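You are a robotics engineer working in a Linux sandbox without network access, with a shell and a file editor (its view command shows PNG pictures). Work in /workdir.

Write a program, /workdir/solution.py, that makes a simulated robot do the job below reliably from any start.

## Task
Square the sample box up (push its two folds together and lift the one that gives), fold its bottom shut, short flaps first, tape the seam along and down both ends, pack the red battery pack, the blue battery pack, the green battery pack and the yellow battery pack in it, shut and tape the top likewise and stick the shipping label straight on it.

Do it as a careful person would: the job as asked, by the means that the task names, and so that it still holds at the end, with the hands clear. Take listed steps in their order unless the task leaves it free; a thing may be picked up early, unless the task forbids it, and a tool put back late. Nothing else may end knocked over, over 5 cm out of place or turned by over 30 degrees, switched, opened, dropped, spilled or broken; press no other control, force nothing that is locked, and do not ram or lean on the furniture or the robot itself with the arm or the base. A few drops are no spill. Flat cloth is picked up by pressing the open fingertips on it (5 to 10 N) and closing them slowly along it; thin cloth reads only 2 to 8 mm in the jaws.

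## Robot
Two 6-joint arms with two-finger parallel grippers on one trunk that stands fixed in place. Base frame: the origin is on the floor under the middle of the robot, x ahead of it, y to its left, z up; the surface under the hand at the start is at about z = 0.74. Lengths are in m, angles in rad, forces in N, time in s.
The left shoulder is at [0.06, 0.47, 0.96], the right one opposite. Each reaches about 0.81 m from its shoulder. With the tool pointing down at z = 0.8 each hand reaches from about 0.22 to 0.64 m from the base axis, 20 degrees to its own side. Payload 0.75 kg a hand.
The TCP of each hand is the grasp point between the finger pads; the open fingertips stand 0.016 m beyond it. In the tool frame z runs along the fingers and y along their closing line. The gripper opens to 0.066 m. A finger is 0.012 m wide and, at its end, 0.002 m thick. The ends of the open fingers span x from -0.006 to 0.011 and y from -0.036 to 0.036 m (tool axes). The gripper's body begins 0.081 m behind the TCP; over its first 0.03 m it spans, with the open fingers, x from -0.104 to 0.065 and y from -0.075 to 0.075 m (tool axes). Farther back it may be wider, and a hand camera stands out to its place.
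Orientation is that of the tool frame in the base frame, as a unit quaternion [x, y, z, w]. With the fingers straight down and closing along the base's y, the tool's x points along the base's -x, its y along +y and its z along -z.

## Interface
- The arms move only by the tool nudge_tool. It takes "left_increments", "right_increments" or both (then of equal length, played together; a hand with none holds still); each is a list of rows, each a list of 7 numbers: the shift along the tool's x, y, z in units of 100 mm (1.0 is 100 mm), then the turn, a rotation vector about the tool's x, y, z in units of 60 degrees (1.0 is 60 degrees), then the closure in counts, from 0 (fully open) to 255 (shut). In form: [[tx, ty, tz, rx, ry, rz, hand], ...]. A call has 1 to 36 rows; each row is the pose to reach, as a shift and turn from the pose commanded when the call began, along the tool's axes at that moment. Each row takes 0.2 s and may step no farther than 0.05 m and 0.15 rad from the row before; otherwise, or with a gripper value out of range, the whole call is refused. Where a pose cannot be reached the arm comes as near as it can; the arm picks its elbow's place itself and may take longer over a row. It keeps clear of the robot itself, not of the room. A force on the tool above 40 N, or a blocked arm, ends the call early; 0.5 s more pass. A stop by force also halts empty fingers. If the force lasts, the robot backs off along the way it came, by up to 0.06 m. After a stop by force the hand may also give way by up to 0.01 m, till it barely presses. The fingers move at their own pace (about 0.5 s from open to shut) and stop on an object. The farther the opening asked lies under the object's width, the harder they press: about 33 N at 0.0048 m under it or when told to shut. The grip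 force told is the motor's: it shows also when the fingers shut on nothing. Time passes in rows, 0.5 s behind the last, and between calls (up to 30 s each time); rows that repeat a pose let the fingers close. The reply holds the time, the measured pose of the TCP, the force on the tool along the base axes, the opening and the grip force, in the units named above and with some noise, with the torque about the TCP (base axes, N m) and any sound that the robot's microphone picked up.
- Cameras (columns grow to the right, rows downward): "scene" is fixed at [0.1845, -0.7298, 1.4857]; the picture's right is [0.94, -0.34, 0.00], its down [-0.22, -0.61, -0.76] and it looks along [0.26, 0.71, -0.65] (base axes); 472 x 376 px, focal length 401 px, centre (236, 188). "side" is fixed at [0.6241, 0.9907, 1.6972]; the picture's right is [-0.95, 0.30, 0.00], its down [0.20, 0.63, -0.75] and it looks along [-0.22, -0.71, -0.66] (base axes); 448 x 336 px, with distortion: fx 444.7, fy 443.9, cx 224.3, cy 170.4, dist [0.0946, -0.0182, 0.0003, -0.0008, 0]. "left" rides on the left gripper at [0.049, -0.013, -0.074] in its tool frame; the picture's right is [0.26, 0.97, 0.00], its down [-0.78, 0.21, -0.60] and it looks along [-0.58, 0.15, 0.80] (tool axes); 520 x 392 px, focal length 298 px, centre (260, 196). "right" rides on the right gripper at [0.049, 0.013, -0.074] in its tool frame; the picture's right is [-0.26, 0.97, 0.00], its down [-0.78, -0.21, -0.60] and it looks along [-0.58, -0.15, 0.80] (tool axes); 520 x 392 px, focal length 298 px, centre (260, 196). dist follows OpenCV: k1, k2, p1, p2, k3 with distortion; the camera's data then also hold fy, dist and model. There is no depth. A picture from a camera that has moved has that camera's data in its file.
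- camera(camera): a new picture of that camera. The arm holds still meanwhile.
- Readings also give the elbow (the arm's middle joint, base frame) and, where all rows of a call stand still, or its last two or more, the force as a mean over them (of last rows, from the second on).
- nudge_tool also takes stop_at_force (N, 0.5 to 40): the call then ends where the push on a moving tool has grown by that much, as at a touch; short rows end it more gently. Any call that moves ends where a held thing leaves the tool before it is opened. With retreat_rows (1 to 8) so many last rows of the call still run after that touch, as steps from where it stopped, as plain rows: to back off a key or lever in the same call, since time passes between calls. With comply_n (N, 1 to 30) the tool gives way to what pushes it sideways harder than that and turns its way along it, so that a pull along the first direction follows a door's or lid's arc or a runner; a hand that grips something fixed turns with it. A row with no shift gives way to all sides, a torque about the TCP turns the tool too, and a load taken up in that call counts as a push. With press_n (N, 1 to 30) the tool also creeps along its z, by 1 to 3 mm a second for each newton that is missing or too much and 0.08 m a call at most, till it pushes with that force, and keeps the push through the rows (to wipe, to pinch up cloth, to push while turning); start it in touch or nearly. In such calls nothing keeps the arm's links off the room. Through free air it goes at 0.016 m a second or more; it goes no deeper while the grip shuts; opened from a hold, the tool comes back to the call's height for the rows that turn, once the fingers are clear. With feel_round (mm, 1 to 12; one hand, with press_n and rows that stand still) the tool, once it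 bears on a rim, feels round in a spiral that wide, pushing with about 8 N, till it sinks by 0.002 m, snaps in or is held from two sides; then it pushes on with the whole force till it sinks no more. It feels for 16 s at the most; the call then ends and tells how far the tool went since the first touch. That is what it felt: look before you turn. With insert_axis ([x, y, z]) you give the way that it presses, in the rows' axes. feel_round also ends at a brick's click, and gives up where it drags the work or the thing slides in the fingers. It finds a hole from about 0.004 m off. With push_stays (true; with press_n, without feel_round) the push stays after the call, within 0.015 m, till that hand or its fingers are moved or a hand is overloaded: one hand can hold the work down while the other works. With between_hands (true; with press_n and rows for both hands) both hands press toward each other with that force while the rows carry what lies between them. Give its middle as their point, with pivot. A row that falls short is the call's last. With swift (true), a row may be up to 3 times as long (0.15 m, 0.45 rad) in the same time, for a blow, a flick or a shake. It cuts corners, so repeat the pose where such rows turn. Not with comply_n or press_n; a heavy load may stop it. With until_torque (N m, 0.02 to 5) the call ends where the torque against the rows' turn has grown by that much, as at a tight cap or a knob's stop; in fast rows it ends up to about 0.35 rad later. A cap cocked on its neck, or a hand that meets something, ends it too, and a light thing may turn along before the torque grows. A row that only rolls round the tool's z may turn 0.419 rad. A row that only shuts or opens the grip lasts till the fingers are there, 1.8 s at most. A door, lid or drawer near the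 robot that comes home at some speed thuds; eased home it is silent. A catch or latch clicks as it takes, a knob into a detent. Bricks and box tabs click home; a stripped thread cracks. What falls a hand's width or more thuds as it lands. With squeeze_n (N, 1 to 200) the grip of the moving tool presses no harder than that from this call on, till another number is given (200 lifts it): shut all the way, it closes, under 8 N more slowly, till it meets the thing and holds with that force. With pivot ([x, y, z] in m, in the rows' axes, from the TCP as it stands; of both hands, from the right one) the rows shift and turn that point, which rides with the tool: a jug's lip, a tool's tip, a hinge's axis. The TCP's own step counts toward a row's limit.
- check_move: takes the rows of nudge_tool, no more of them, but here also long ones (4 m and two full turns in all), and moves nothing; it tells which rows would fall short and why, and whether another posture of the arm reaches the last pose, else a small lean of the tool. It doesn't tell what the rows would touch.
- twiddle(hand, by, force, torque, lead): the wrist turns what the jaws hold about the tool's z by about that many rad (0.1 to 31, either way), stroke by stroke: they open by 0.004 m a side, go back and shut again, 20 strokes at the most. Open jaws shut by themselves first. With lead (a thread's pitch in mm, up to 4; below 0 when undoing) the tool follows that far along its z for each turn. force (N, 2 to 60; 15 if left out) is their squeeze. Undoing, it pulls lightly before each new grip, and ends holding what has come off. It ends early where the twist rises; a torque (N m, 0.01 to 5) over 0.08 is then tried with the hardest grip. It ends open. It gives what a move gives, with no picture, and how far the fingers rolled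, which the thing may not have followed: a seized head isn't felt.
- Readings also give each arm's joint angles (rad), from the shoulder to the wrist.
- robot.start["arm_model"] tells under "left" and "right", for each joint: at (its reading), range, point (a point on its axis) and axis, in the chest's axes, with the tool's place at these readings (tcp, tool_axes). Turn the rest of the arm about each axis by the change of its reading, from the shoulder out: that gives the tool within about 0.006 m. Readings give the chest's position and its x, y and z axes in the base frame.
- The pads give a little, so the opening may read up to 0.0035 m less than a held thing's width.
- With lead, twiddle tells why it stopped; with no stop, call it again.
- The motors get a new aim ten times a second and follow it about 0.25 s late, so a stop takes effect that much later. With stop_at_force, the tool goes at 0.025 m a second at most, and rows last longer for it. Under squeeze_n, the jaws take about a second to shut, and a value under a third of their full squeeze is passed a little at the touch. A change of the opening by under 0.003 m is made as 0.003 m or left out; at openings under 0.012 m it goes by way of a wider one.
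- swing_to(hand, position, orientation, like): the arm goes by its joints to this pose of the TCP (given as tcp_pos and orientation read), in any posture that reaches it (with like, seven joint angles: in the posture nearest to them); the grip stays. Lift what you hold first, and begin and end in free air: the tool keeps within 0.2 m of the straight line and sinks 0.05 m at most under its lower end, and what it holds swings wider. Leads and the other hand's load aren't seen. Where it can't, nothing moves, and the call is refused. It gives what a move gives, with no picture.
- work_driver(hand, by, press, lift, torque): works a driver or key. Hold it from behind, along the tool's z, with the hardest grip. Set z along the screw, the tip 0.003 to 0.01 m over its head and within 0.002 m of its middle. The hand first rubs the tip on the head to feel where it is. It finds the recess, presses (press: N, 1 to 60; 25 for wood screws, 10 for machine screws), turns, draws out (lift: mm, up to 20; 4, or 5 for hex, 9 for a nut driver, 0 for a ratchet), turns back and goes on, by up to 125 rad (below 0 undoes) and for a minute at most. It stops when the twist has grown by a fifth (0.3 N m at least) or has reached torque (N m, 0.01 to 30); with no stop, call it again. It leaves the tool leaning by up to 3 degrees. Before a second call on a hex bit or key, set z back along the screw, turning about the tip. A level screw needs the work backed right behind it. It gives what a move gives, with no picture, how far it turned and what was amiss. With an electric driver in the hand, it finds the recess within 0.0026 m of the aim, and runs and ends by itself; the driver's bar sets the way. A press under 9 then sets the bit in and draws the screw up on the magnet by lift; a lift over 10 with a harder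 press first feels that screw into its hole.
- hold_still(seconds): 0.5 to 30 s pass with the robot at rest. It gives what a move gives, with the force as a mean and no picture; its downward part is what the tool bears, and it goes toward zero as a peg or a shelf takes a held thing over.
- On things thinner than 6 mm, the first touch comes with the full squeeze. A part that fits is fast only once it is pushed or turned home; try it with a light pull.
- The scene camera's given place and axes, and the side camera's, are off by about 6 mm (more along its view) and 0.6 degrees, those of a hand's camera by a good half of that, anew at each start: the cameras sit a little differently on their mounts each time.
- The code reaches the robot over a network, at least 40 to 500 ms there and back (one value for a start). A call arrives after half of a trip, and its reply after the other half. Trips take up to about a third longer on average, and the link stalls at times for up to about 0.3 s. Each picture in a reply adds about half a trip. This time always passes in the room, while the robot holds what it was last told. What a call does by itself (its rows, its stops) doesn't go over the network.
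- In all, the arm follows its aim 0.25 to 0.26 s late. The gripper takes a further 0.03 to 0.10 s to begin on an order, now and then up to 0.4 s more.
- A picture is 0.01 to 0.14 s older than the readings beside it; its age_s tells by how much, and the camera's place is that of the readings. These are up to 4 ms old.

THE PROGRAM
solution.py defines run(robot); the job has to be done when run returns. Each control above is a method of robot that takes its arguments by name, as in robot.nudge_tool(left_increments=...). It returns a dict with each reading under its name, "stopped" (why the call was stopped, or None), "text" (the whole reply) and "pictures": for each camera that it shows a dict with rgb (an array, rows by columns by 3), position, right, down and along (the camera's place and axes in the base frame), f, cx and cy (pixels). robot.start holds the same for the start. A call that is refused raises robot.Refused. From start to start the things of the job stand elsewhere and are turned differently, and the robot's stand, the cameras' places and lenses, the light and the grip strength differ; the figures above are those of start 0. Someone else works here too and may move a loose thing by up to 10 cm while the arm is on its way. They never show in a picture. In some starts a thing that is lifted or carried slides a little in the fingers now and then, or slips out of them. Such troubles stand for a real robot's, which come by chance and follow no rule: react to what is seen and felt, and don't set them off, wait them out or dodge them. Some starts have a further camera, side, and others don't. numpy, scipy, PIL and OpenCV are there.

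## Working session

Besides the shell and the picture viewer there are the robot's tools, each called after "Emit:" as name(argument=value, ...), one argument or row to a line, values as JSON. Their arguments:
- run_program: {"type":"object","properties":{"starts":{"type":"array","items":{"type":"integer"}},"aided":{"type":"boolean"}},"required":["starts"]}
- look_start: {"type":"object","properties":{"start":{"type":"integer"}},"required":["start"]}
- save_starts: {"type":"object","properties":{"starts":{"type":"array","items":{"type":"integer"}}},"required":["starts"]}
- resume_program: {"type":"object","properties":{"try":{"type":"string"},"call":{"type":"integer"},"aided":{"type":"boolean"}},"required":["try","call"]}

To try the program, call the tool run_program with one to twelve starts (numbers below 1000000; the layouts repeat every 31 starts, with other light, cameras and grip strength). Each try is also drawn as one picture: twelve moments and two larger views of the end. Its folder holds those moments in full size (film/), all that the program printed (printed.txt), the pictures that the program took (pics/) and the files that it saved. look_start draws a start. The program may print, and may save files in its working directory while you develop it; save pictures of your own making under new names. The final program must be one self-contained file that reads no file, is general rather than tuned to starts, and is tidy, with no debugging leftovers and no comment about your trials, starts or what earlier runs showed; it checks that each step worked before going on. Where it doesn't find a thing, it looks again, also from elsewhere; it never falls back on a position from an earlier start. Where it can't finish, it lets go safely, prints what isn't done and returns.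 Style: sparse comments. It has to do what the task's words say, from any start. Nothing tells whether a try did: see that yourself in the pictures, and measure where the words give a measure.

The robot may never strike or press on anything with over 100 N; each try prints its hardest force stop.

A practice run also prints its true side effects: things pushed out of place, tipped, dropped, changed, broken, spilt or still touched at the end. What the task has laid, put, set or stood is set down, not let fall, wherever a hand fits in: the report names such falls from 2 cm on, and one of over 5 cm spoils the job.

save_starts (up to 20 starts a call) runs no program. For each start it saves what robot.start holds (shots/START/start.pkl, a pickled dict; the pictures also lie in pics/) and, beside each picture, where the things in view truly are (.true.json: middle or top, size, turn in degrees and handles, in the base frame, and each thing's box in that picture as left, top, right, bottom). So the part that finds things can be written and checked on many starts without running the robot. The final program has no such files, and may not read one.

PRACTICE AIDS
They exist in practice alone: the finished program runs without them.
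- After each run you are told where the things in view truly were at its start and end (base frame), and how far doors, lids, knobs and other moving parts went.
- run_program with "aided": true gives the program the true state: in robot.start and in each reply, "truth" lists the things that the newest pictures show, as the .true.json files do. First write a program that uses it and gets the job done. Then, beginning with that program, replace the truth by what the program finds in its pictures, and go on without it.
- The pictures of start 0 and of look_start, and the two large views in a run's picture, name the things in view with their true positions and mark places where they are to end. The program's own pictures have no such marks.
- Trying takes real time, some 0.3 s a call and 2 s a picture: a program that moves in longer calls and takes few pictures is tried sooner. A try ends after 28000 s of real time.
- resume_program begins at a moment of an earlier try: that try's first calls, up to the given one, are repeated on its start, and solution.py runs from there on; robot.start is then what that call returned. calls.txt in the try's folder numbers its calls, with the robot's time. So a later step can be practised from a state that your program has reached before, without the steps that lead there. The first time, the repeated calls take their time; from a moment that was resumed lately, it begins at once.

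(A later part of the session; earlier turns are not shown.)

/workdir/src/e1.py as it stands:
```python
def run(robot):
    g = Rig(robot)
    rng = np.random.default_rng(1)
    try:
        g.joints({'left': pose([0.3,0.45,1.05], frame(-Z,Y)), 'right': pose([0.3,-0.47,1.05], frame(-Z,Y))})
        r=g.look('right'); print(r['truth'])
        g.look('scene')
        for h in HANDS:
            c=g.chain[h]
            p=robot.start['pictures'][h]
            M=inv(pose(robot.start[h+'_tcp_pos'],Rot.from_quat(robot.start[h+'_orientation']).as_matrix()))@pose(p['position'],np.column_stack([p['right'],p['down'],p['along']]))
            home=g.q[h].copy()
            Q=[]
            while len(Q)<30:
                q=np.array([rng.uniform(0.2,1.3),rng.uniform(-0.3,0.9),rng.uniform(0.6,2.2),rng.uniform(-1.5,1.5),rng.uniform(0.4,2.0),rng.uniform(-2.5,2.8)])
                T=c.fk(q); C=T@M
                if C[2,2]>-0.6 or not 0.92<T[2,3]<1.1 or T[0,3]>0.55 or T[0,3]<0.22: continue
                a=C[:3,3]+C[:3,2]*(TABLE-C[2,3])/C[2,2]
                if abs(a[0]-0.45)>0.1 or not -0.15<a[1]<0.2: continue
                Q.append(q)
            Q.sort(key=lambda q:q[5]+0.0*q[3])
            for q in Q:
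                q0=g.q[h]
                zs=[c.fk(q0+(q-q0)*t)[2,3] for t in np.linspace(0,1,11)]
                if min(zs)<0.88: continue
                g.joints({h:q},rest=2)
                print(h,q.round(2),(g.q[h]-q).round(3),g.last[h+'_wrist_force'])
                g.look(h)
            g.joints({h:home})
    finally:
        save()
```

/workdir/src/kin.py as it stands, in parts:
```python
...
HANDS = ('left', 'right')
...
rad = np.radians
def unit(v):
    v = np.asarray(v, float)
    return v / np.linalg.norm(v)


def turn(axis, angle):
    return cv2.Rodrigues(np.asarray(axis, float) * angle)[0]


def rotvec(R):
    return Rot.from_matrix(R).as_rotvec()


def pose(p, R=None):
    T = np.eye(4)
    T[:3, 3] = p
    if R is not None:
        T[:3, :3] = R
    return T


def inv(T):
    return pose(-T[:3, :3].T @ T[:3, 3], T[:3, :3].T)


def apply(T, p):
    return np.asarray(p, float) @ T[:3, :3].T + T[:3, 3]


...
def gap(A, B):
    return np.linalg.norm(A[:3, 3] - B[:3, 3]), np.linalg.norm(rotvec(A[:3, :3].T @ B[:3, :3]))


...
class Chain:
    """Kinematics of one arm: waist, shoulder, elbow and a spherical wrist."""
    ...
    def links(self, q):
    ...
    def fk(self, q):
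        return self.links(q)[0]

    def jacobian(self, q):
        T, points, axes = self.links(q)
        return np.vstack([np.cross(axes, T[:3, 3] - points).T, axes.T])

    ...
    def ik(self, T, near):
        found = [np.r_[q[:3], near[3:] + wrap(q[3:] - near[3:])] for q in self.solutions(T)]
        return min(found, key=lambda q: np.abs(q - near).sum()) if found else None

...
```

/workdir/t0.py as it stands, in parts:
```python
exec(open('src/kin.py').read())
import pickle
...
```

```bash
cd /workdir && cat > ba.py <<'EOF'
exec(open('src/kin.py').read())
import pickle,sys
from scipy.sparse import lil_matrix
run=sys.argv[1]
L=pickle.load(open(run+'/log.pkl','rb'))
V=[]
for e in L:
    if e[0]=='cam' and e[1] in HANDS:
        p=e[2]['pictures'][e[1]]
        R=np.column_stack([p['right'],p['down'],p['along']]); u,_,vt=np.linalg.svd(R)
        V.append(dict(h=e[1],img=p['rgb'],C=pose(p['position'],u@vt),f=p['f'],c=np.array([p['cx'],p['cy']]),q=e[4][e[1]],T=e[3][e[1]],F=e[5][e[1]+'_wrist_force'],M=e[5][e[1]+'_wrist_torque']))
mask={}
for h in HANDS:
    m=np.mean([v['img'].max(2) for v in V if v['h']==h],0); s=np.std([v['img'].max(2) for v in V if v['h']==h],0)
    mask[h]=cv2.erode(((m>65)).astype(np.uint8),np.ones((11,11)))
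sift=cv2.SIFT_create(1200,contrastThreshold=0.02)
for v in V:
    g=cv2.cvtColor(v['img'],cv2.COLOR_RGB2GRAY)
    k,d=sift.detectAndCompute(g,mask[v['h']])
    v['uv']=np.array([x.pt for x in k])-0.25+0.5; v['d']=d
    r=np.c_[(v['uv']-v['c'])/v['f'],np.ones(len(k))]@v['C'][:3,:3].T
    v['xy']=v['C'][:3,3]+r*((0.755-v['C'][2,3])/r[:,2])[:,None]
bf=cv2.BFMatcher()
par={}
def find(a):
    while par.setdefault(a,a)!=a: a=par[a]
    return a
for i,a in enumerate(V):
    for j in range(i):
        b=V[j]
        m=[x[0] for x in bf.knnMatch(a['d'],b['d'],k=2) if x[0].distance<0.75*x[1].distance and np.linalg.norm(a['xy'][x[0].queryIdx]-b['xy'][x[0].trainIdx])<0.09]
        if len(m)<12: continue
        A=np.array([a['uv'][x.queryIdx] for x in m]);B=np.array([b['uv'][x.trainIdx] for x in m])
        E,ok=cv2.findEssentialMat(A,B,a['f'],tuple(a['c']),cv2.RANSAC,0.999,0.8)
        if ok is None or ok.sum()<10: continue
        for x,o in zip(m,ok.ravel()):
            if o: par[find((i,x.queryIdx))]=find((j,x.trainIdx))
tr={}
for k in list(par): tr.setdefault(find(k),[]).append(k)
tr=[t for t in tr.values() if len(t)>=4 and len(set(i for i,_ in t))==len(t)]
tr=[t for t in tr if np.abs(np.median([V[i]['xy'][k] for i,k in t],0)[:2]-[0.45,0])[0]<0.3]
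print(len(tr),'tracks')
ci=np.array([i for t in tr for i,k in t]); pi=np.array([n for n,t in enumerate(tr) for _ in t]); uv=np.array([V[i]['uv'][k] for t in tr for i,k in t])
P0=np.array([np.median([V[i]['xy'][k] for i,k in t],0) for t in tr])
C0=np.array([v['C'] for v in V]); f=V[0]['f']; c=V[0]['c']; n=len(V)
from scipy.sparse import coo_matrix, diags
from scipy.sparse.linalg import spsolve
C=C0.copy(); P=P0.copy()
for it in range(40):
    R=C[ci,:3,:3]; d=P[pi]-C[ci,:3,3]; x=np.einsum('nji,nj->ni',R,d)
    e=x[:,:2]/x[:,2:]*f+c-uv
    J=np.zeros((len(e),2,3)); J[:,0,0]=J[:,1,1]=f/x[:,2]; J[:,:,2]=-f*x[:,:2]/x[:,2:]**2
    Jp=J@R.transpose(0,2,1); Jw=np.cross(Jp,d[:,None,:])
    s=max(0.6,20*0.7**it); w=1/np.sqrt(1+(np.linalg.norm(e,axis=1)/s)**2)/0.5
    vals=np.concatenate([-Jp,Jw,Jp],2)*w[:,None,None]
    cols=np.concatenate([ci[:,None]*6+np.arange(6),6*n+pi[:,None]*3+np.arange(3)],1)
    A=coo_matrix((vals.ravel(),(np.repeat(np.arange(2*len(e)),9),np.repeat(cols,2,0).ravel())),shape=(2*len(e),6*n+3*len(P))).tocsr()
    pw=np.r_[np.tile([1/0.02]*3+[1/0.1]*3,n),np.tile([1/0.1,1/0.1,1/0.05],len(P))]**2
    pr=np.r_[np.ravel([np.r_[C[i,:3,3]-C0[i,:3,3],rotvec(C[i,:3,:3]@C0[i,:3,:3].T)] for i in range(n)]),(P-P0).ravel()]
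    dx=spsolve((A.T@A+diags(pw)).tocsc(),-(A.T@(e*w[:,None]).ravel())-pw*pr)
    for i in range(n): C[i,:3,3]+=dx[6*i:6*i+3]; C[i,:3,:3]=turn(dx[6*i+3:6*i+6],1)@C[i,:3,:3]
    P+=dx[6*n:].reshape(-1,3)
err=np.linalg.norm(e,axis=1); print('median px',np.median(err)); good=err<1.2
cnt=np.bincount(ci[good],minlength=n); print(cnt)
for v,Ci,k in zip(V,C,cnt): v['true']=Ci; v['n']=k; del v['d']
print(np.histogram(P[:,2],np.arange(0.70,0.84,0.005)))
pickle.dump((V,P,ci[good],pi[good],uv[good],mask,L[0][1]['truth']),open(run+'/ba.pkl','wb'))
EOF
time python3 ba.py runs/004_start0;  python3 ba.py runs/004_start8
```

```text
455 tracks
median px 0.2864391570489528
[  0  27  28  15  42  33  37  67  46  43  51  42  38  51  52  25  21  40
  30  45  47  34  45  31  37  25  39  27  28  53  24  84  34  29  89  35
  61  21  55  58  36  27  50  83  50  66  72  46  56  42  32 110  60  63
  75  96  68  64  78  72  68]
(array([  0,   0,   0,   0,   0,   1,   3,  35,  50,  61,  34, 142,  85,
         2,   5,   3,   2,   5,   2,   1,   1,   0,   9,  14,   0,   0,
         0,   0]), array([0.7  , 0.705, 0.71 , 0.715, 0.72 , 0.725, 0.73 , 0.735, 0.74 ,
       0.745, 0.75 , 0.755, 0.76 , 0.765, 0.77 , 0.775, 0.78 , 0.785,
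       0.79 , 0.795, 0.8  , 0.805, 0.81 , 0.815, 0.82 , 0.825, 0.83 ,
       0.835, 0.84 ]))
639 tracks
median px 0.2832177983472053
[  0 102  53  84  91  80 106 100  92  74 109 139  43 100  81  61  93  90
  78  63 100  89  69  72  72  47  65  44  51  90  56  43  30  63  30  45
  67  48  51  31  30  39  34  50  38  48  59  49  45  51  11 114  48  65
  76  67  82  64  80 101  76]
(array([  1,   0,   0,   1,   6,  11,  26,  97,  50,  48, 116, 157,  11,
        10,   5,   7,   3,   2,   0,   1,   8,  75,   1,   0,   1,   0,
         0,   0]), array([0.7  , 0.705, 0.71 , 0.715, 0.72 , 0.725, 0.73 , 0.735, 0.74 ,
       0.745, 0.75 , 0.755, 0.76 , 0.765, 0.77 , 0.775, 0.78 , 0.785,
       0.79 , 0.795, 0.8  , 0.805, 0.81 , 0.815, 0.82 , 0.825, 0.83 ,
       0.835, 0.84 ]))
real	0m19.013s
user	0m20.808s
sys	0m1.013s
```

```bash
cd /workdir && cat > ba2.py <<'EOF'
exec(open('src/kin.py').read())
import pickle,sys
from scipy.ndimage import map_coordinates
np.set_printoptions(suppress=True,linewidth=200)
run=sys.argv[1]
V,P,ci,pi,uv,mask,truth=pickle.load(open(run+'/ba.pkl','rb'))
pts=[];tan=[]
for t in truth:
    if t['name'] in('battery pack','shipping label'):
        R=turn(Z,rad(t['yaw'])); s=np.array(t['size'])/2; c=np.array(t['centre'])
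        K=[c+R@(s*[a,b,1]) for a,b in((1,1),(-1,1),(-1,-1),(1,-1))]
        Kb=[c+R@(s*[a,b,-1]) for a,b in((1,1),(-1,1),(-1,-1),(1,-1))]
        for k in range(4):
            for u in np.linspace(.15,.85,5):
                a,b=K[k],K[(k+1)%4]; pts.append(np.r_[a+(b-a)*u,a+(b-a)*u-Z*2*s[2]]); tan.append(unit(b-a))
pts=np.array(pts);tan=np.array(tan); out=np.cross(tan,Z)
c0=np.array([.45,.05,.75])
def proj(v,p,x):
    p=c0+np.exp(x[6])*(p-c0)@turn(x[3:6],1).T+x[:3]
    q=apply(inv(v['true']),p); return q[:,:2]/q[:,2:]*v['f']+v['c']
x=np.zeros(7)
for reach in (10,6,4,3,2):
    obs=[]
    for v in V:
        if v['n']<15: continue
        vis=((v['true'][:3,3]-pts[:,:3])*out).sum(1)>0
        p=np.where(vis[:,None],pts[:,3:],pts[:,:3])
        a=proj(v,p,x); t=proj(v,p+tan*1e-3,x)-a; nn=np.c_[-t[:,1],t[:,0]]/np.linalg.norm(t,axis=1)[:,None]
        s=np.arange(-reach-1,reach+1.1,0.25); S=a[:,None]+nn[:,None]*s[:,None]-0.5
        im=np.log(v['img'].astype(float)+10); im=im-im.mean(2,keepdims=True)*0.7
        prof=np.stack([map_coordinates(im[...,k],[S[...,1],S[...,0]],order=1) for k in range(3)],-1)
        ok=map_coordinates(mask[v['h']],[S[...,1],S[...,0]],order=0).min(1)>0
        g=np.linalg.norm(prof[:,8:]-prof[:,:-8],axis=2); k=g.argmax(1); ok&=g.max(1)>0.15
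        obs.append((v,p[ok],(a+nn*s[4:-4][k][:,None])[ok],nn[ok]))
    r=least_squares(lambda x:np.concatenate([((proj(v,p,x)-a)*nn).sum(1) for v,p,a,nn in obs]),x,loss='cauchy',f_scale=max(0.7,reach/4),x_scale=1e-3); x=r.x
    print(x.round(4),np.median(abs(r.fun)),len(r.fun))
R=turn(x[3:6],1)
for v in V:
    C=v['true']; v['true']=pose(c0+R.T@(C[:3,3]-x[:3]-c0)/np.exp(x[6]),R.T@C[:3,:3])
V=[v for v in V if v['n']>=15]
for v in V:
    del v['img']
    Tt=v['true']@inv(v['C'])@v['T']; v['Tt']=Tt
    if len(sys.argv)>2: print(v['h'][0],v['q'].round(2),'dp',((Tt[:3,3]-v['T'][:3,3])*1000).round(1),'dr',np.degrees(rotvec(Tt[:3,:3]@v['T'][:3,:3].T)).round(1),'dq',np.degrees(Chain(v['h']).ik(Tt,v['q'])-Chain(v['h']).ik(v['T'],v['q'])).round(1))
pickle.dump(V,open(run+'/ba2.pkl','wb'))
EOF
python3 ba2.py runs/004_start0;python3 ba2.py runs/004_start8 v
```

```text
[-0.0002  0.002   0.0005  0.008  -0.0138  0.002  -0.0216] 1.6926002577902897 2952
[ 0.      0.0014  0.0001  0.0089 -0.0139  0.0035 -0.018 ] 0.9375577068369172 3075
[ 0.0001  0.0013 -0.      0.0095 -0.0141  0.0042 -0.0169] 0.7505741838052957 3120
[ 0.0002  0.0012  0.      0.0097 -0.0137  0.005  -0.0163] 0.6013643995409084 3139
[ 0.0002  0.001   0.0002  0.0091 -0.0126  0.0056 -0.0158] 0.5208559720293542 3162
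[-0.0003 -0.0011 -0.0057  0.0138  0.0128 -0.0166 -0.0092] 1.3883939358151247 3370
[-0.0005 -0.0014 -0.006   0.0127  0.0132 -0.0169 -0.0075] 0.8934060119829667 3518
[-0.0005 -0.0015 -0.0058  0.0137  0.0137 -0.0167 -0.0076] 0.6774187493772792 3562
[-0.0004 -0.0016 -0.0058  0.0146  0.0138 -0.0167 -0.0077] 0.529484875132537 3584
[-0.0004 -0.0016 -0.0057  0.0144  0.0142 -0.0167 -0.0075] 0.49764804063284224 3608
l [ 0.95  0.18  1.6  -0.41  0.6  -2.48] dp [-0.9  6.5 10.4] dr [-4.4  2.8  2.6] dq [-1.2 -1.9  0.8  4.2 -0.6  1. ]
l [ 0.25 -0.15  2.16  0.13  0.57 -2.48] dp [1.2 7.8 6.3] dr [-3.9  0.6  3.7] dq [-2.6 -0.9 -0.   4.9  0.7 -0.9]
l [ 0.88  0.31  1.32 -0.44  0.78 -2.01] dp [-2.1  7.9  8.9] dr [-4.6  2.2  2.3] dq [-1.2 -2.2  1.6  3.2 -1.1  2.1]
l [ 0.94  0.38  1.31 -0.53  1.27 -1.95] dp [-1.8  2.6  7.4] dr [-4.1  1.   2.9] dq [-1.  -1.6  0.4  2.8 -0.5  2.2]
l [ 0.96  0.48  0.83 -0.41  1.57 -1.83] dp [-2.3  4.9  7.7] dr [-3.8  1.   2.5] dq [-1.  -2.2  1.7  2.5 -1.   2.9]
l [ 0.69  0.25  1.47 -0.17  0.96 -1.46] dp [-2.1  6.9  6.9] dr [-3.8  1.3  3.3] dq [-1.4 -1.9  1.5  3.  -0.8  1.8]
l [ 1.06  0.08  1.65 -0.76  1.39 -1.44] dp [-3.8  3.7  4.9] dr [-4.2  0.7  2.6] dq [-0.8 -1.7  0.2  2.6 -0.4  2.2]
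l [ 1.11  0.39  1.53 -0.89  1.19 -1.08] dp [-5.9  3.9  4.6] dr [-4.3  0.9  2.7] dq [-0.2 -2.   1.2  2.3 -0.6  3.2]
l [ 0.89 -0.04  1.97 -0.49  1.   -1.02] dp [-4.2  3.9  6.1] dr [-3.6  1.   3.6] dq [-1.  -1.9  0.5  2.7 -0.1  1.9]
l [ 0.56  0.44  0.98  0.17  1.65 -0.99] dp [-1.   6.9  7.8] dr [-2.2  1.2  3.3] dq [-1.6 -1.6  1.3  2.3 -0.3  2. ]
l [ 0.7   0.43  1.23  0.05  1.4  -0.94] dp [-2.   4.7  8.3] dr [-2.4  1.1  3.7] dq [-1.2 -1.8  1.4  2.4 -0.4  2.3]
l [ 0.33  0.76  1.08  0.74  1.9  -0.62] dp [4.3 7.4 6.5] dr [0.  1.8 2.7] dq [-1.5 -0.4  0.2  1.5  0.7  2.1]
l [ 0.57  0.5   0.91  0.28  1.86 -0.58] dp [-0.5  6.2  8.9] dr [-1.4  1.2  3.2] dq [-1.5 -1.3  0.8  2.1  0.2  2.2]
l [ 0.87  0.42  1.48 -0.61  1.46 -0.56] dp [-6.2  1.4  3. ] dr [-3.3 -0.4  3.2] dq [-0.4 -1.7  1.2  2.3 -0.7  3. ]
l [ 0.85  0.05  1.74  0.33  1.1  -0.05] dp [-3.5  4.6 10.1] dr [-2.   2.4  3.7] dq [-1.1 -2.   1.1  2.5  0.4  2.4]
l [0.24 0.65 1.6  1.49 1.34 0.18] dp [ 5.3 11.5  7.4] dr [-1.4  3.5  1.9] dq [-1.6 -0.5  0.6  1.3  1.3  3. ]
l [ 0.5  -0.2   2.07  0.59  1.24  0.22] dp [-0.7  3.4 10.8] dr [-1.6  2.4  3.5] dq [-1.8 -1.3 -0.   2.1  1.7  2.4]
l [0.32 0.61 1.38 1.36 1.46 0.33] dp [ 5.1 11.6  9.2] dr [-1.1  3.5  1.7] dq [-1.6 -0.6  0.6  1.7  1.4  2.7]
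l [0.65 0.06 1.64 0.64 1.42 0.65] dp [ 0.1  4.3 13.1] dr [-1.3  2.7  3. ] dq [-1.6 -1.1 -0.1  2.4  1.4  2.6]
l [0.65 0.46 1.02 0.29 1.93 0.7 ] dp [-1.1  1.5 10.2] dr [-1.1  1.4  3.1] dq [-1.1 -0.6 -0.5  2.5  0.9  2.8]
l [0.56 0.12 1.95 1.05 0.94 0.7 ] dp [ 3.1  5.5 12.8] dr [-1.8  3.4  3.1] dq [-1.6 -1.2  0.2  1.8  1.6  3.1]
l [0.69 0.52 1.26 0.48 1.48 0.98] dp [ 0.7 -0.1 12.5] dr [-1.2  2.2  3.4] dq [-1.  -0.8 -0.3  2.5  0.9  2.7]
l [0.44 0.38 1.77 1.2  1.08 1.13] dp [ 6.7  6.1 11.5] dr [-1.5  3.4  2.9] dq [-1.5 -0.6 -0.2  1.6  1.5  3.2]
l [0.58 0.28 1.68 0.94 1.01 1.25] dp [ 3.   4.9 13.2] dr [-1.9  3.2  3. ] dq [-1.4 -1.1  0.3  2.3  1.2  2.6]
l [0.62 0.52 1.49 0.93 0.86 2.06] dp [ 6.3  5.1 12.5] dr [-2.3  3.3  3.3] dq [-1.5 -0.8  0.1  2.7  1.1  2.4]
l [0.75 0.07 1.66 0.55 0.67 2.1 ] dp [ 1.2  7.1 13.9] dr [-3.5  3.5  2.5] dq [-1.7 -1.4  0.1  3.8  1.2  1.6]
l [0.54 0.74 0.64 0.77 1.5  2.18] dp [ 3.8  7.2 12.8] dr [-2.2  3.3  2.3] dq [-1.6 -0.4 -0.3  3.2  0.7  2.7]
l [ 1.28  0.75  0.53 -0.09  1.39  2.2 ] dp [-4.9  2.9 15.8] dr [-2.8  3.7  2.5] dq [-0.6 -2.2  1.2  3.  -0.4  3.2]
l [0.77 0.2  1.83 0.08 0.43 2.25] dp [-1.7  2.4 10.5] dr [-3.8  2.5  3.3] dq [-0.8 -1.6  0.6  4.3  0.2  1. ]
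l [0.64 0.61 0.99 0.57 1.09 2.63] dp [ 4.6  5.8 12.8] dr [-2.9  3.3  2.8] dq [-1.6 -0.6 -0.3  3.3  0.8  2.2]
r [ 0.52  0.28  1.57  0.16  1.01 -2.23] dp [2.4 7.3 3.9] dr [-1.  -2.3 -0.6] dq [ 1.6 -0.1 -0.5 -3.  -1.3  3. ]
r [ 0.56  0.02  2.16  0.08  0.41 -2.02] dp [0.6 9.  6.3] dr [-0.1 -2.2  0.6] dq [ 1.8 -0.3 -0.3 -4.3 -1.2  4.3]
r [ 1.25  0.55  1.52 -1.14  0.55 -1.75] dp [-15.7  16.1   3.3] dr [ 1.1 -0.4  2.4] dq [ 1.7  0.7 -1.4 -0.7 -0.7  0.4]
r [ 0.44  0.33  1.59  0.23  1.04 -1.59] dp [3.2 3.5 1.6] dr [-1.6 -2.6 -0.6] dq [ 1.4 -0.4  0.2 -3.2 -2.   2.8]
r [ 0.61  0.77  0.73 -0.03  1.75 -1.52] dp [3.3 6.5 2. ] dr [-1.7 -3.3 -1.1] dq [ 1.5  0.4 -1.1 -3.  -0.8  2.4]
r [ 1.14  0.77  0.83 -0.56  1.82 -1.41] dp [ 1.4 13.4  4. ] dr [ 0.4 -3.5  0.5] dq [ 1.4  2.3 -4.3 -2.9  0.6  0.6]
r [ 0.62  0.07  1.73 -0.26  1.18 -1.35] dp [5.3 8.3 7.6] dr [-1.  -2.9  0.1] dq [ 1.8  0.4 -1.4 -3.1 -0.2  2.6]
r [ 1.1   0.09  1.92 -1.25  0.56 -1.25] dp [-10.8  16.6   7.1] dr [ 1.  -0.7  2.5] dq [ 1.8  0.3 -1.3 -0.5 -0.7  0. ]
r [ 1.07  0.04  1.57 -0.48  1.76 -1.04] dp [ 5.5 10.9  8.7] dr [-0.  -3.4  0.3] dq [ 1.5  1.3 -2.5 -2.8  0.3  1.3]
r [ 0.83  0.4   1.48 -0.31  1.36 -0.98] dp [5.8 8.1 5.5] dr [-0.7 -3.   0.5] dq [ 1.3  0.7 -1.6 -2.7  0.   1.7]
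r [ 1.23  0.24  1.83 -0.65  1.28 -0.49] dp [ 0.7 14.1  5.8] dr [ 0.9 -2.8  1.4] dq [ 1.6  0.8 -1.6 -2.4  0.1  1.7]
r [ 0.46  0.24  1.38  0.32  1.67 -0.26] dp [3.3 0.6 0.5] dr [-3.  -1.7 -1.1] dq [ 1.3  0.3 -1.1 -3.1 -0.1  2.7]
r [ 0.77  0.68  1.04  0.3   1.58 -0.24] dp [ 2.   2.9 -2.7] dr [-2.3 -2.5 -0.9] dq [ 1.2  0.5 -1.  -3.1 -0.4  2.6]
r [ 0.34  0.65  0.92  0.45  1.92 -0.18] dp [ 1.3  1.6 -3.6] dr [-3.6 -1.5 -1.1] dq [ 1.2 -0.  -0.3 -3.1 -0.8  2.3]
r [ 0.86 -0.05  1.88  0.04  1.41 -0.17] dp [3.7 3.8 3. ] dr [-1.5 -2.9 -0.4] dq [ 1.8  0.4 -1.1 -3.   0.   3. ]
r [0.5  0.55 1.38 0.86 1.55 0.25] dp [-4.6  0.5 -7.7] dr [-3.5 -0.9 -0.3] dq [ 1.2 -0.5  0.7 -2.9 -1.4  2.3]
r [0.56 0.16 1.64 0.44 1.29 0.54] dp [-0.9  0.3 -1.3] dr [-2.5 -1.2 -0.7] dq [ 1.4 -0.2 -0.3 -3.  -0.4  2.9]
r [0.87 0.01 1.88 0.33 0.98 0.69] dp [-1.3  1.6  2.2] dr [-1.4 -1.4 -0.4] dq [ 1.5 -0.1 -0.7 -3.1  0.3  3.1]
r [ 0.76 -0.22  1.88  0.28  1.23  0.7 ] dp [0.1 2.  2.7] dr [-1.6 -1.5 -1. ] dq [ 1.8  0.1 -1.  -3.1  0.2  3.3]
r [0.68 0.84 0.71 0.92 1.32 1.  ] dp [-5.1  4.4 -8. ] dr [-2.4 -0.3 -1.1] dq [ 1.2 -0.6  1.3 -2.6 -1.5  1.9]
r [0.5  0.13 1.81 0.85 0.79 1.43] dp [-6.8  3.2 -1.8] dr [-1.5 -0.4 -0.3] dq [ 1.6 -0.8  0.7 -2.7 -1.4  2.7]
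r [0.26 0.52 1.24 0.97 1.23 1.74] dp [-8.   5.  -2.7] dr [-2.2 -0.1 -0.9] dq [ 1.4 -1.7  2.2 -2.3 -2.2  1.7]
r [0.8  0.47 1.64 1.1  0.46 1.84] dp [-8.4  6.2 -1.1] dr [-1.2 -0.7 -0.1] dq [ 1.7 -0.2  0.1 -3.4 -1.7  3.5]
r [0.47 0.18 1.72 0.76 0.66 2.  ] dp [-6.5  6.7  1.4] dr [-1.2 -0.9 -0.4] dq [ 1.9 -0.8  0.5 -3.3 -1.7  3.3]
r [0.7  0.22 1.73 0.54 0.65 2.41] dp [-5.9  7.9  2.1] dr [-0.6 -1.2 -0.2] dq [ 1.9 -0.3 -0.  -3.1 -1.4  3.4]
r [ 1.26  0.11  1.57 -0.22  0.81  2.53] dp [-9.2 10.3  3.1] dr [ 0.9 -1.   0.3] dq [ 1.9  0.8 -1.  -2.3 -0.4  2.5]
r [ 1.28  0.74  0.97 -0.27  0.66  2.64] dp [-12.8   9.8   1.3] dr [ 0.9 -0.9  0.6] dq [ 1.6  0.8 -1.1 -2.  -0.5  1.9]
r [0.72 0.81 0.62 0.35 1.09 2.77] dp [-5.   9.6  1. ] dr [-0.3 -1.2 -1.1] dq [ 1.6 -0.  -0.1 -2.6 -1.4  2.5]
r [ 1.23 -0.15  1.97 -0.42  0.48  2.81] dp [-11.5  11.    5.2] dr [ 0.9 -0.6  1.3] dq [ 2.2  0.6 -1.  -2.1 -0.1  2.2]
```

```bash
cd /workdir && cat > ba3.py <<'EOF'
exec(open('src/kin.py').read())
import pickle,sys
np.set_printoptions(suppress=True,linewidth=200,precision=2)
def grav(c,q):
    T,P,A=c.links(q)
    m=[(0.8,(P[1]*0.3+P[2]*0.7),2),(0.6,P[2]*0.5+P[3]*0.5,3),(0.9,apply(T,[0.0,0,-0.12]),6),(0.12,apply(T,[0.06,0,-0.09]),6)]
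    tau=np.zeros(6)
    for mass,p,n in m: tau[:n]+=(np.cross(p-P,-9.81*mass*Z)*A).sum(1)[:n]
    return tau
for run in sys.argv[1:]:
  V=pickle.load(open(run+'/ba2.pkl','rb'))
  for h in HANDS:
    c=Chain(h); W=[v for v in V if v['h']==h]
    M=np.mean([inv(v['T'])@v['C'] for v in W],0); M[:3,:3]=Rot.from_matrix(M[:3,:3]).as_matrix()
    for v in W: v['qq']=c.ik(v['C']@inv(M),v['q']); v['tau']=grav(c,v['qq'])
    for i,v in enumerate(W): v['dir']=np.sign(v['qq']-W[i-1]['qq'])
    def res(x,use):
        x=x*use; r=[]
        for v in W:
            q=v['qq']+x[:6]+x[12:18]*v['tau']+x[18:24]*np.tanh(v['tau']/0.1)+x[30:36]*v['dir']+x[36:42]*np.sin(v['qq'])+x[42:48]*np.cos(v['qq'])
            T=c.fk(q); T=pose(c.base+x[24:27],turn(x[27:30],1))@pose(-c.base)@T
            C=T@pose(x[6:9],turn(x[9:12],1))@M
            a=apply(C,[0,0,.3])-apply(v['true'],[0,0,.3])
            r.append(np.r_[a*1000,np.degrees(rotvec(C[:3,:3]@v['true'][:3,:3].T))*3])
        return np.r_[np.ravel(r),x[6:9]/0.004,x[9:12]/0.007,x/0.1]
    for name,idx in (('off',range(12)),('+sag',range(18)),('+play',range(24)),('+base',range(30)),('+dir',list(range(24))+list(range(30,36))),('+harm',list(range(18))+list(range(36,48)))):
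        use=np.zeros(48); use[list(idx)]=1
        r=least_squares(res,np.zeros(48),args=(use,),x_scale=0.01); E=r.fun[:6*len(W)].reshape(-1,6); x=r.x*use
        print(run[-2:],h,name,'rms',E[:,:3].std(0),E[:,3:].std(0)/3,'off',np.degrees(x[:6]),'cam',x[6:9]*1000,np.degrees(x[9:12]))
        if name!='off': print('      sag',np.degrees(x[12:18]),'play',np.degrees(x[18:24]),*(('base',x[24:27]*1000,np.degrees(x[27:30])) if name=='+base' else ()),*(('dir',np.degrees(x[30:36])) if name=='+dir' else ()),*(('h',np.degrees(x[36:48])) if name=='+harm' else ()))
EOF
python3 ba3.py runs/004_start0 runs/004_start8
```

```text
t0 left off rms [0.58 0.64 1.04] [0.21 0.21 0.05] off [-1.22 -0.41  0.32  3.21 -0.07 -1.45] cam [-0.8   1.37  0.24] [-0.41 -0.04  0.01]
t0 left +sag rms [0.58 0.7  0.92] [0.22 0.22 0.06] off [-1.25 -0.47  0.95  3.24 -0.02 -1.48] cam [-0.95  1.35  0.31] [-0.42 -0.07  0.01]
      sag [ 0.    0.01 -0.17  0.02 -0.03  1.32] play [0. 0. 0. 0. 0. 0.]
t0 left +play rms [0.57 0.67 0.94] [0.22 0.22 0.06] off [-1.25 -0.24  0.5   3.24 -0.02 -1.49] cam [-0.93  1.37  0.32] [-0.43 -0.06  0.01]
      sag [-0.    0.01 -0.18 -0.08 -0.22 -0.08] play [ 0.   -0.24  0.5   0.05  0.08  0.15]
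t0 left +base rms [0.43 0.39 0.6 ] [0.18 0.2  0.07] off [-0.44 -0.07  0.07  3.02 -0.18 -1.27] cam [-1.18  1.05  1.54] [-0.27 -0.05  0.01]
      sag [-0.   -0.01 -0.02  0.03  0.2   0.21] play [-0.   -0.07  0.07  0.01 -0.04  0.28] base [1.16 4.13 0.86] [-0.37  0.32  0.44]
t0 left +dir rms [0.59 0.67 0.84] [0.21 0.22 0.07] off [-1.26 -0.17  0.45  3.26 -0.01 -1.53] cam [-0.92  1.43  0.29] [-0.45 -0.07  0.01]
      sag [-0.   -0.01 -0.16 -0.13 -0.27  0.03] play [-0.   -0.17  0.45  0.06  0.08  0.15] dir [-0.01  0.07  0.04 -0.02  0.01  0.03]
t0 left +harm rms [0.47 0.64 0.85] [0.21 0.23 0.09] off [-1.09  0.97 -0.64  3.2   0.32 -1.47] cam [-1.2   1.38  1.18] [-0.41 -0.12  0.01]
      sag [-0.   -0.31  0.24 -0.61 -0.36  0.5 ] play [-0. -0. -0.  0. -0.  0.] h [ 0.05  2.12 -0.04 -0.49 -0.2   0.06 -0.3   0.1  -0.13  0.05 -0.03 -0.04]
t0 right off rms [0.73 0.96 0.71] [0.11 0.17 0.12] off [-0.72  0.16 -0.28  1.96  0.39  0.51] cam [ 3.17 -1.96 -3.06] [ 0.1 -0.2  0. ]
t0 right +sag rms [0.56 0.79 0.61] [0.15 0.2  0.11] off [-0.75  0.11  0.42  1.98  0.42  0.46] cam [ 2.85 -2.16 -3.34] [ 0.17 -0.31  0.  ]
      sag [-0.    0.01 -0.18 -0.28 -0.3  -0.47] play [-0.  0.  0.  0.  0.  0.]
t0 right +play rms [0.54 0.77 0.61] [0.16 0.2  0.11] off [-0.74  0.06  0.2   1.97  0.43  0.47] cam [ 2.85 -2.15 -3.35] [ 0.16 -0.31  0.  ]
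      sag [-0.    0.01 -0.18 -0.37 -0.09 -0.07] play [-0.    0.06  0.2   0.04 -0.08 -0.05]
t0 right +base rms [0.28 0.42 0.6 ] [0.1  0.11 0.05] off [-0.34 -0.13  0.13  2.02  0.09  0.4 ] cam [ 1.54 -2.81  1.06] [ 0.09 -0.11  0.  ]
      sag [-0.    0.01 -0.07  0.06  0.1   0.07] play [ 0.   -0.13  0.13 -0.01  0.   -0.04] base [ 0.82 -1.57  7.79] [-0.35  0.47 -0.34]
t0 right +dir rms [0.55 0.67 0.54] [0.18 0.21 0.12] off [-0.75  0.01  0.14  2.    0.45  0.31] cam [ 2.87 -2.19 -3.24] [ 0.17 -0.29  0.  ]
      sag [-0.    0.03 -0.16 -0.2   0.03 -0.03] play [-0.    0.01  0.14 -0.   -0.12 -0.15] dir [0.01 0.01 0.05 0.03 0.01 0.16]
t0 right +harm rms [0.5  0.59 0.56] [0.16 0.19 0.15] off [-0.71 -0.42  1.15  2.06  0.68  0.48] cam [ 2.2  -2.31 -2.45] [ 0.17 -0.33  0.  ]
      sag [ 0.    0.29 -0.51 -0.96  0.07  1.68] play [ 0.  0.  0. -0. -0. -0.] h [ 0.06 -1.7   0.43 -0.55  0.05  0.19 -0.15 -0.99 -0.2  -0.1  -0.26  0.02]
t8 left off rms [0.68 1.25 1.52] [0.14 0.11 0.12] off [-0.45 -0.34  0.29  1.99 -0.51  3.14] cam [ 4.19 -0.57 -8.4 ] [-0.3   0.24 -0.02]
t8 left +sag rms [0.66 1.3  1.19] [0.13 0.13 0.11] off [-0.52 -0.69  1.59  2.1  -0.38  3.07] cam [ 3.77 -0.53 -7.11] [-0.31  0.33 -0.01]
      sag [ 0.    0.02 -0.34  0.49  0.37 -0.79] play [0. 0. 0. 0. 0. 0.]
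t8 left +play rms [0.6  1.27 1.22] [0.14 0.14 0.12] off [-0.53 -0.36  0.83  2.12 -0.38  3.06] cam [ 3.78 -0.49 -7.07] [-0.32  0.34 -0.01]
      sag [ 0.    0.03 -0.35  0.34  0.02 -0.23] play [ 0.   -0.36  0.83  0.07  0.14 -0.11]
t8 left +base rms [0.21 0.16 0.24] [0.05 0.09 0.03] off [-0.15  0.01 -0.22  1.63 -0.33  3.17] cam [ 3.78 -0.97 -7.17] [-0.2   0.16 -0.02]
      sag [-0.   -0.02 -0.06 -0.03  0.09 -0.08] play [-0.    0.01 -0.22  0.02 -0.02  0.  ] base [-2.03  4.67 -1.67] [-0.52  0.81  0.15]
t8 left +dir rms [0.61 1.17 1.21] [0.14 0.15 0.12] off [-0.53 -0.31  0.81  2.12 -0.41  3.02] cam [ 3.84 -0.47 -7.2 ] [-0.33  0.34 -0.01]
      sag [-0.    0.01 -0.33  0.21  0.15 -0.19] play [-0.   -0.31  0.81  0.11  0.11 -0.07] dir [-0.02 -0.04 -0.05 -0.07  0.03  0.02]
t8 left +harm rms [0.66 1.12 1.13] [0.12 0.14 0.12] off [-0.37  1.93 -0.56  2.07  0.27  3.08] cam [ 3.54 -0.56 -6.24] [-0.29  0.25 -0.02]
      sag [ 0.   -0.54  0.23 -0.31 -0.3  -2.14] play [-0.  0.  0.  0. -0.  0.] h [ 0.11  3.34 -0.05 -0.58 -0.63 -0.01 -0.33  0.28  0.2   0.02  0.09 -0.03]
t8 right off rms [1.03 0.84 0.97] [0.14 0.29 0.11] off [ 1.37  0.59 -0.35 -2.44 -1.36  2.25] cam [ 2.45 -2.58 -4.57] [0.24 0.21 0.01]
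t8 right +sag rms [0.94 0.68 0.9 ] [0.16 0.25 0.14] off [ 1.36  0.32 -0.75 -2.41 -1.31  2.22] cam [ 2.18 -2.67 -3.91] [0.25 0.22 0.01]
      sag [ 0.    0.02  0.12  0.22 -0.34 -1.68] play [0. 0. 0. 0. 0. 0.]
t8 right +play rms [0.94 0.7  0.9 ] [0.16 0.25 0.14] off [ 1.36  0.17 -0.41 -2.42 -1.31  2.22] cam [ 2.18 -2.68 -3.94] [0.26 0.21 0.01]
      sag [ 0.    0.02  0.13  0.34 -0.18  0.28] play [ 0.    0.17 -0.41 -0.06 -0.07 -0.31]
t8 right +base rms [0.26 0.3  0.57] [0.1  0.13 0.06] off [ 0.31 -0.01 -0.14 -2.25 -1.51  1.61] cam [ 1.17 -3.91 -1.69] [0.53 0.31 0.01]
      sag [ 0.    0.01  0.02 -0.04 -0.1   0.01] play [ 0.   -0.01 -0.14 -0.02 -0.01 -0.09] base [-5.73  4.09  5.37] [-0.68  0.32  0.31]
t8 right +dir rms [0.92 0.73 0.88] [0.17 0.24 0.15] off [ 1.37  0.15 -0.45 -2.43 -1.3   2.29] cam [ 2.14 -2.67 -3.86] [0.25 0.21 0.01]
      sag [ 0.    0.02  0.15  0.33 -0.16  0.23] play [ 0.    0.15 -0.45 -0.05 -0.09 -0.34] dir [-0.01  0.01  0.03 -0.02 -0.02 -0.06]
t8 right +harm rms [0.79 0.76 0.78] [0.16 0.25 0.16] off [ 1.21  0.25 -0.59 -2.47 -1.2   2.27] cam [ 2.14 -2.72 -3.96] [0.25 0.22 0.01]
      sag [ 0.    0.18 -0.04  0.11  0.02  0.55] play [-0.  0. -0. -0.  0.  0.] h [ 0.08 -0.94  0.34 -0.14  0.08  0.18  0.14 -0.75 -0.29  0.05 -0.29  0.02]
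```

```bash
cd /workdir && cat > fr.py <<'EOF'
exec(open('src/kin.py').read())
import pickle,sys
np.set_printoptions(suppress=True,linewidth=200,precision=4)
for run in sys.argv[1:]:
  L=pickle.load(open(run+'/log.pkl','rb')); s=L[0][1]
  for h in HANDS:
    c=Chain(h); D=[]; T0=pose(s[h+'_tcp_pos'],Rot.from_quat(s[h+'_orientation']).as_matrix()); prev=T0; qp=np.delete(s[h+'_joint angles'],2)
    for e in L:
        if e[0]!='move': continue
        r=e[1]; C=e[2][h]
        if gap(C,prev)[0]<1e-6: continue
        prev=C; q=np.delete(r[h+'_joint angles'],2); q=c.ik(pose(r[h+'_tcp_pos'],Rot.from_quat(r[h+'_orientation']).as_matrix()),q)
        D.append((C,q,q-qp,c.jacobian(q).T@np.r_[r[h+'_wrist_force'],r[h+'_wrist_torque']])); qp=q
    def dq(x):
        E=T0@pose(x[:3],turn(x[3:6],1))@inv(T0)
        return np.array([c.ik(E@d[0],d[1])-d[1] for d in D])
    tau=np.array([d[3] for d in D]); mv=np.array([d[2] for d in D])
    r=least_squares(lambda x:(dq(x)-tau*x[6:12]-x[12:18]).ravel(),np.zeros(18),loss='soft_l1',f_scale=0.002,x_scale=1e-3)
    print(run,h,'E',r.x[:6],'K',1/r.x[6:12],'b',r.x[12:],'res',r.fun.reshape(-1,6).std(0))
    print('   start cmd',(T0@pose(r.x[:3],turn(r.x[3:6],1)))[:3].round(4).tolist())
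    d=dq(r.x)
    for j in range(6):
        print('   j',j,'pos',d[mv[:,j]>0.05,j].mean().round(4),d[mv[:,j]>0.05,j].std().round(4),'neg',d[mv[:,j]<-0.05,j].mean().round(4),d[mv[:,j]<-0.05,j].std().round(4), 'tau',tau[mv[:,j]>0.05,j].mean().round(2),tau[mv[:,j]<-0.05,j].mean().round(2))
EOF
python3 fr.py runs/004_start0 runs/004_start8 2>/dev/null
```

```text
runs/004_start0 left E [-0.0003 -0.     -0.0027  0.0002 -0.0098  0.0007] K [-183.9772  -90.0149 -220.646  -248.1387 -922.5734  -26.7603] b [ 0.0032 -0.0104 -0.0053 -0.0052 -0.0013  0.0007] res [0.0049 0.0093 0.0061 0.0063 0.004  0.005 ]
   start cmd [[-1.0, 0.0028, -0.0062, 0.354], [0.0027, 0.9999, 0.0118, 0.223], [0.0063, 0.0118, -0.9999, 1.0462]]
   j 0 pos 0.0048 0.0041 neg -0.0025 0.003 tau -0.09 0.3
   j 1 pos -0.0002 0.0041 neg -0.0161 0.0056 tau -0.09 0.13
   j 2 pos 0.0005 0.005 neg -0.0087 0.0059 tau -0.77 0.73
   j 3 pos -0.004 0.007 neg -0.0073 0.0056 tau 0.0 -0.05
   j 4 pos 0.0001 0.0037 neg -0.0027 0.0042 tau 0.52 -0.36
   j 5 pos 0.0023 0.0041 neg -0.0029 0.0014 tau -0.04 0.03
runs/004_start0 right E [-0.0001  0.001  -0.0054 -0.0148 -0.0057 -0.0006] K [-1274.0384   -65.1417  -121.6105   -51.3962  1015.364    -12.2663] b [ 0.0011 -0.0058 -0.0092  0.0005 -0.0016  0.0025] res [0.004  0.0099 0.0078 0.0049 0.0057 0.0042]
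   start cmd [[-1.0, -0.0065, -0.0063, 0.2783], [-0.0065, 1.0, -0.0051, -0.0757], [0.0064, -0.0051, -1.0, 1.0621]]
   j 0 pos 0.0031 0.0035 neg -0.0013 0.0028 tau -0.03 0.13
   j 1 pos -0.0001 0.0046 neg -0.0136 0.0057 tau 0.14 0.16
   j 2 pos -0.0011 0.0044 neg -0.0186 0.0093 tau -0.64 0.88
   j 3 pos 0.0035 0.0043 neg -0.001 0.0049 tau -0.07 0.0
   j 4 pos 0.0006 0.0049 neg -0.0039 0.0059 tau 0.21 -0.17
   j 5 pos 0.0047 0.0051 neg -0.003 0.0008 tau -0.02 0.03
runs/004_start8 left E [-0.0006 -0.0049 -0.0073  0.0178 -0.0098  0.0022] K [-1058.1684   451.7969   -81.1948  -196.5079   776.5742    -9.1756] b [ 0.0043 -0.0093 -0.0185  0.0088  0.0035  0.003 ] res [0.005  0.0105 0.0105 0.0048 0.0066 0.0077]
   start cmd [[-1.0, 0.0042, -0.0062, 0.3524], [0.0042, 1.0, -0.0038, 0.2214], [0.0062, -0.0039, -1.0, 1.007]]
   j 0 pos 0.0073 0.0061 neg 0.0021 0.0018 tau -0.02 0.19
   j 1 pos 0.0004 0.0065 neg -0.0164 0.0062 tau 0.13 0.2
   j 2 pos -0.0108 0.006 neg -0.0269 0.0157 tau -0.76 0.69
   j 3 pos 0.011 0.0044 neg 0.0082 0.0052 tau -0.06 0.02
   j 4 pos 0.0057 0.0062 neg -0.0003 0.0047 tau 0.42 -0.3
   j 5 pos 0.0057 0.0065 neg -0.0055 0.0063 tau -0.02 0.04
runs/004_start8 right E [ 0.0092  0.0072 -0.007  -0.0206 -0.0062 -0.0236] K [-536.4472 2512.1898  -95.861   -98.2692  302.4845   -9.8485] b [ 0.0276 -0.0107 -0.009   0.0055 -0.0039  0.0033] res [0.0048 0.0099 0.012  0.0082 0.0059 0.0093]
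   start cmd [[-0.9996, -0.0295, -0.0041, 0.2682], [-0.0296, 0.9996, 0.0027, -0.0713], [0.004, 0.0028, -1.0, 1.0508]]
   j 0 pos 0.0284 0.0043 neg 0.0249 0.0042 tau 0.01 0.11
   j 1 pos -0.0035 0.0077 neg -0.0172 0.007 tau 0.17 0.2
   j 2 pos -0.0008 0.0067 neg -0.0207 0.0145 tau -0.67 0.72
   j 3 pos 0.0097 0.0057 neg 0.0028 0.0093 tau -0.05 -0.02
   j 4 pos -0.0021 0.0055 neg -0.0061 0.0055 tau 0.06 -0.06
   j 5 pos 0.006 0.0096 neg -0.005 0.0023 tau -0.02 0.03
```

```bash
cd /workdir && cat > ba4.py <<'EOF'
exec(open('src/kin.py').read())
import pickle,sys
np.set_printoptions(suppress=True,linewidth=200,precision=2)
for run in sys.argv[1:]:
  V=pickle.load(open(run+'/ba2.pkl','rb')); out={}
  for h in HANDS:
    c=Chain(h); W=[v for v in V if v['h']==h]
    M=np.mean([inv(v['T'])@v['C'] for v in W],0); M[:3,:3]=Rot.from_matrix(M[:3,:3]).as_matrix()
    for v in W: v['qq']=c.ik(v['C']@inv(M),v['q'])
    def parts(x): return x[:6], pose(c.base+x[12:15],turn(x[15:18],1))@pose(-c.base), pose(M[:3,3]+x[6:9],turn(x[9:12],1)@M[:3,:3])
    def res(x):
        o,B,E=parts(x); r=[]
        for v in W:
            C=B@c.fk(v['qq']+o)@E
            a=apply(C,[0,0,.3])-apply(v['true'],[0,0,.3])
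            r.append(np.r_[a*2000,np.degrees(rotvec(C[:3,:3]@v['true'][:3,:3].T))*8])
        return np.r_[np.ravel(r),x[6:9]/0.003,x[9:12]/0.005,x[:6]/[0.003,.01,.01,.04,.02,.04],x[12:15]/0.006,x[15:]/0.01]
    r=least_squares(res,np.zeros(18),x_scale=0.01); x=r.x; E=r.fun[:6*len(W)].reshape(-1,6)
    print(run,h,'rms',E[:,:3].std(0)/2,E[:,3:].std(0)/8,'off',np.degrees(x[:6]),'cam',x[6:9]*1000,np.degrees(x[9:12]),'base',x[12:15]*1000,np.degrees(x[15:]))
    out[h]=parts(x); print(M.round(4).tolist())
  pickle.dump(out,open('cal_%s.pkl'%run.split('start')[1],'wb'))
EOF
python3 ba4.py runs/004_start0 runs/004_start8
```

```text
runs/004_start0 left rms [0.45 0.4  0.62] [0.18 0.21 0.06] off [-0.08 -0.26  0.08  3.04 -0.12 -1.29] cam [-1.07  0.73  1.44] [-0.29 -0.08  0.02] base [1.19 3.74 0.34] [-0.35  0.32  0.84]
[[0.2565, -0.7755, -0.5769, 0.0487], [0.9665, 0.2059, 0.153, -0.0129], [0.0001, -0.5968, 0.8024, -0.0742], [0.0, 0.0, 0.0, 1.0]]
runs/004_start0 right rms [0.3  0.46 0.6 ] [0.1  0.11 0.05] off [-0.06 -0.16 -0.09  2.01  0.12  0.37] cam [ 1.73 -2.64  1.09] [ 0.09 -0.13  0.03] base [ 0.57 -1.61  7.69] [-0.35  0.48 -0.63]
[[-0.2559, -0.7757, -0.5768, 0.0486], [0.9667, -0.2052, -0.1529, 0.0129], [0.0002, -0.5968, 0.8024, -0.074], [0.0, 0.0, 0.0, 1.0]]
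runs/004_start8 left rms [0.21 0.21 0.32] [0.05 0.08 0.03] off [-0.02 -0.31 -0.49  1.63 -0.36  3.13] cam [ 3.65 -1.24 -7.59] [-0.21  0.17 -0.05] base [-1.58  4.12 -2.18] [-0.51  0.84  0.27]
[[0.2573, -0.7755, -0.5765, 0.0486], [0.9663, 0.207, 0.1527, -0.0129], [0.0009, -0.5964, 0.8027, -0.0742], [0.0, 0.0, 0.0, 1.0]]
runs/004_start8 right rms [0.27 0.33 0.59] [0.1  0.13 0.06] off [ 0.05  0.21 -0.26 -2.24 -1.56  1.56] cam [ 0.62 -3.2  -1.42] [0.53 0.35 0.05] base [-6.05  3.78  6.18] [-0.61  0.27  0.56]
[[-0.2542, -0.7762, -0.577, 0.0486], [0.9672, -0.2034, -0.1523, 0.0128], [0.0009, -0.5968, 0.8024, -0.0741], [0.0, 0.0, 0.0, 1.0]]
```

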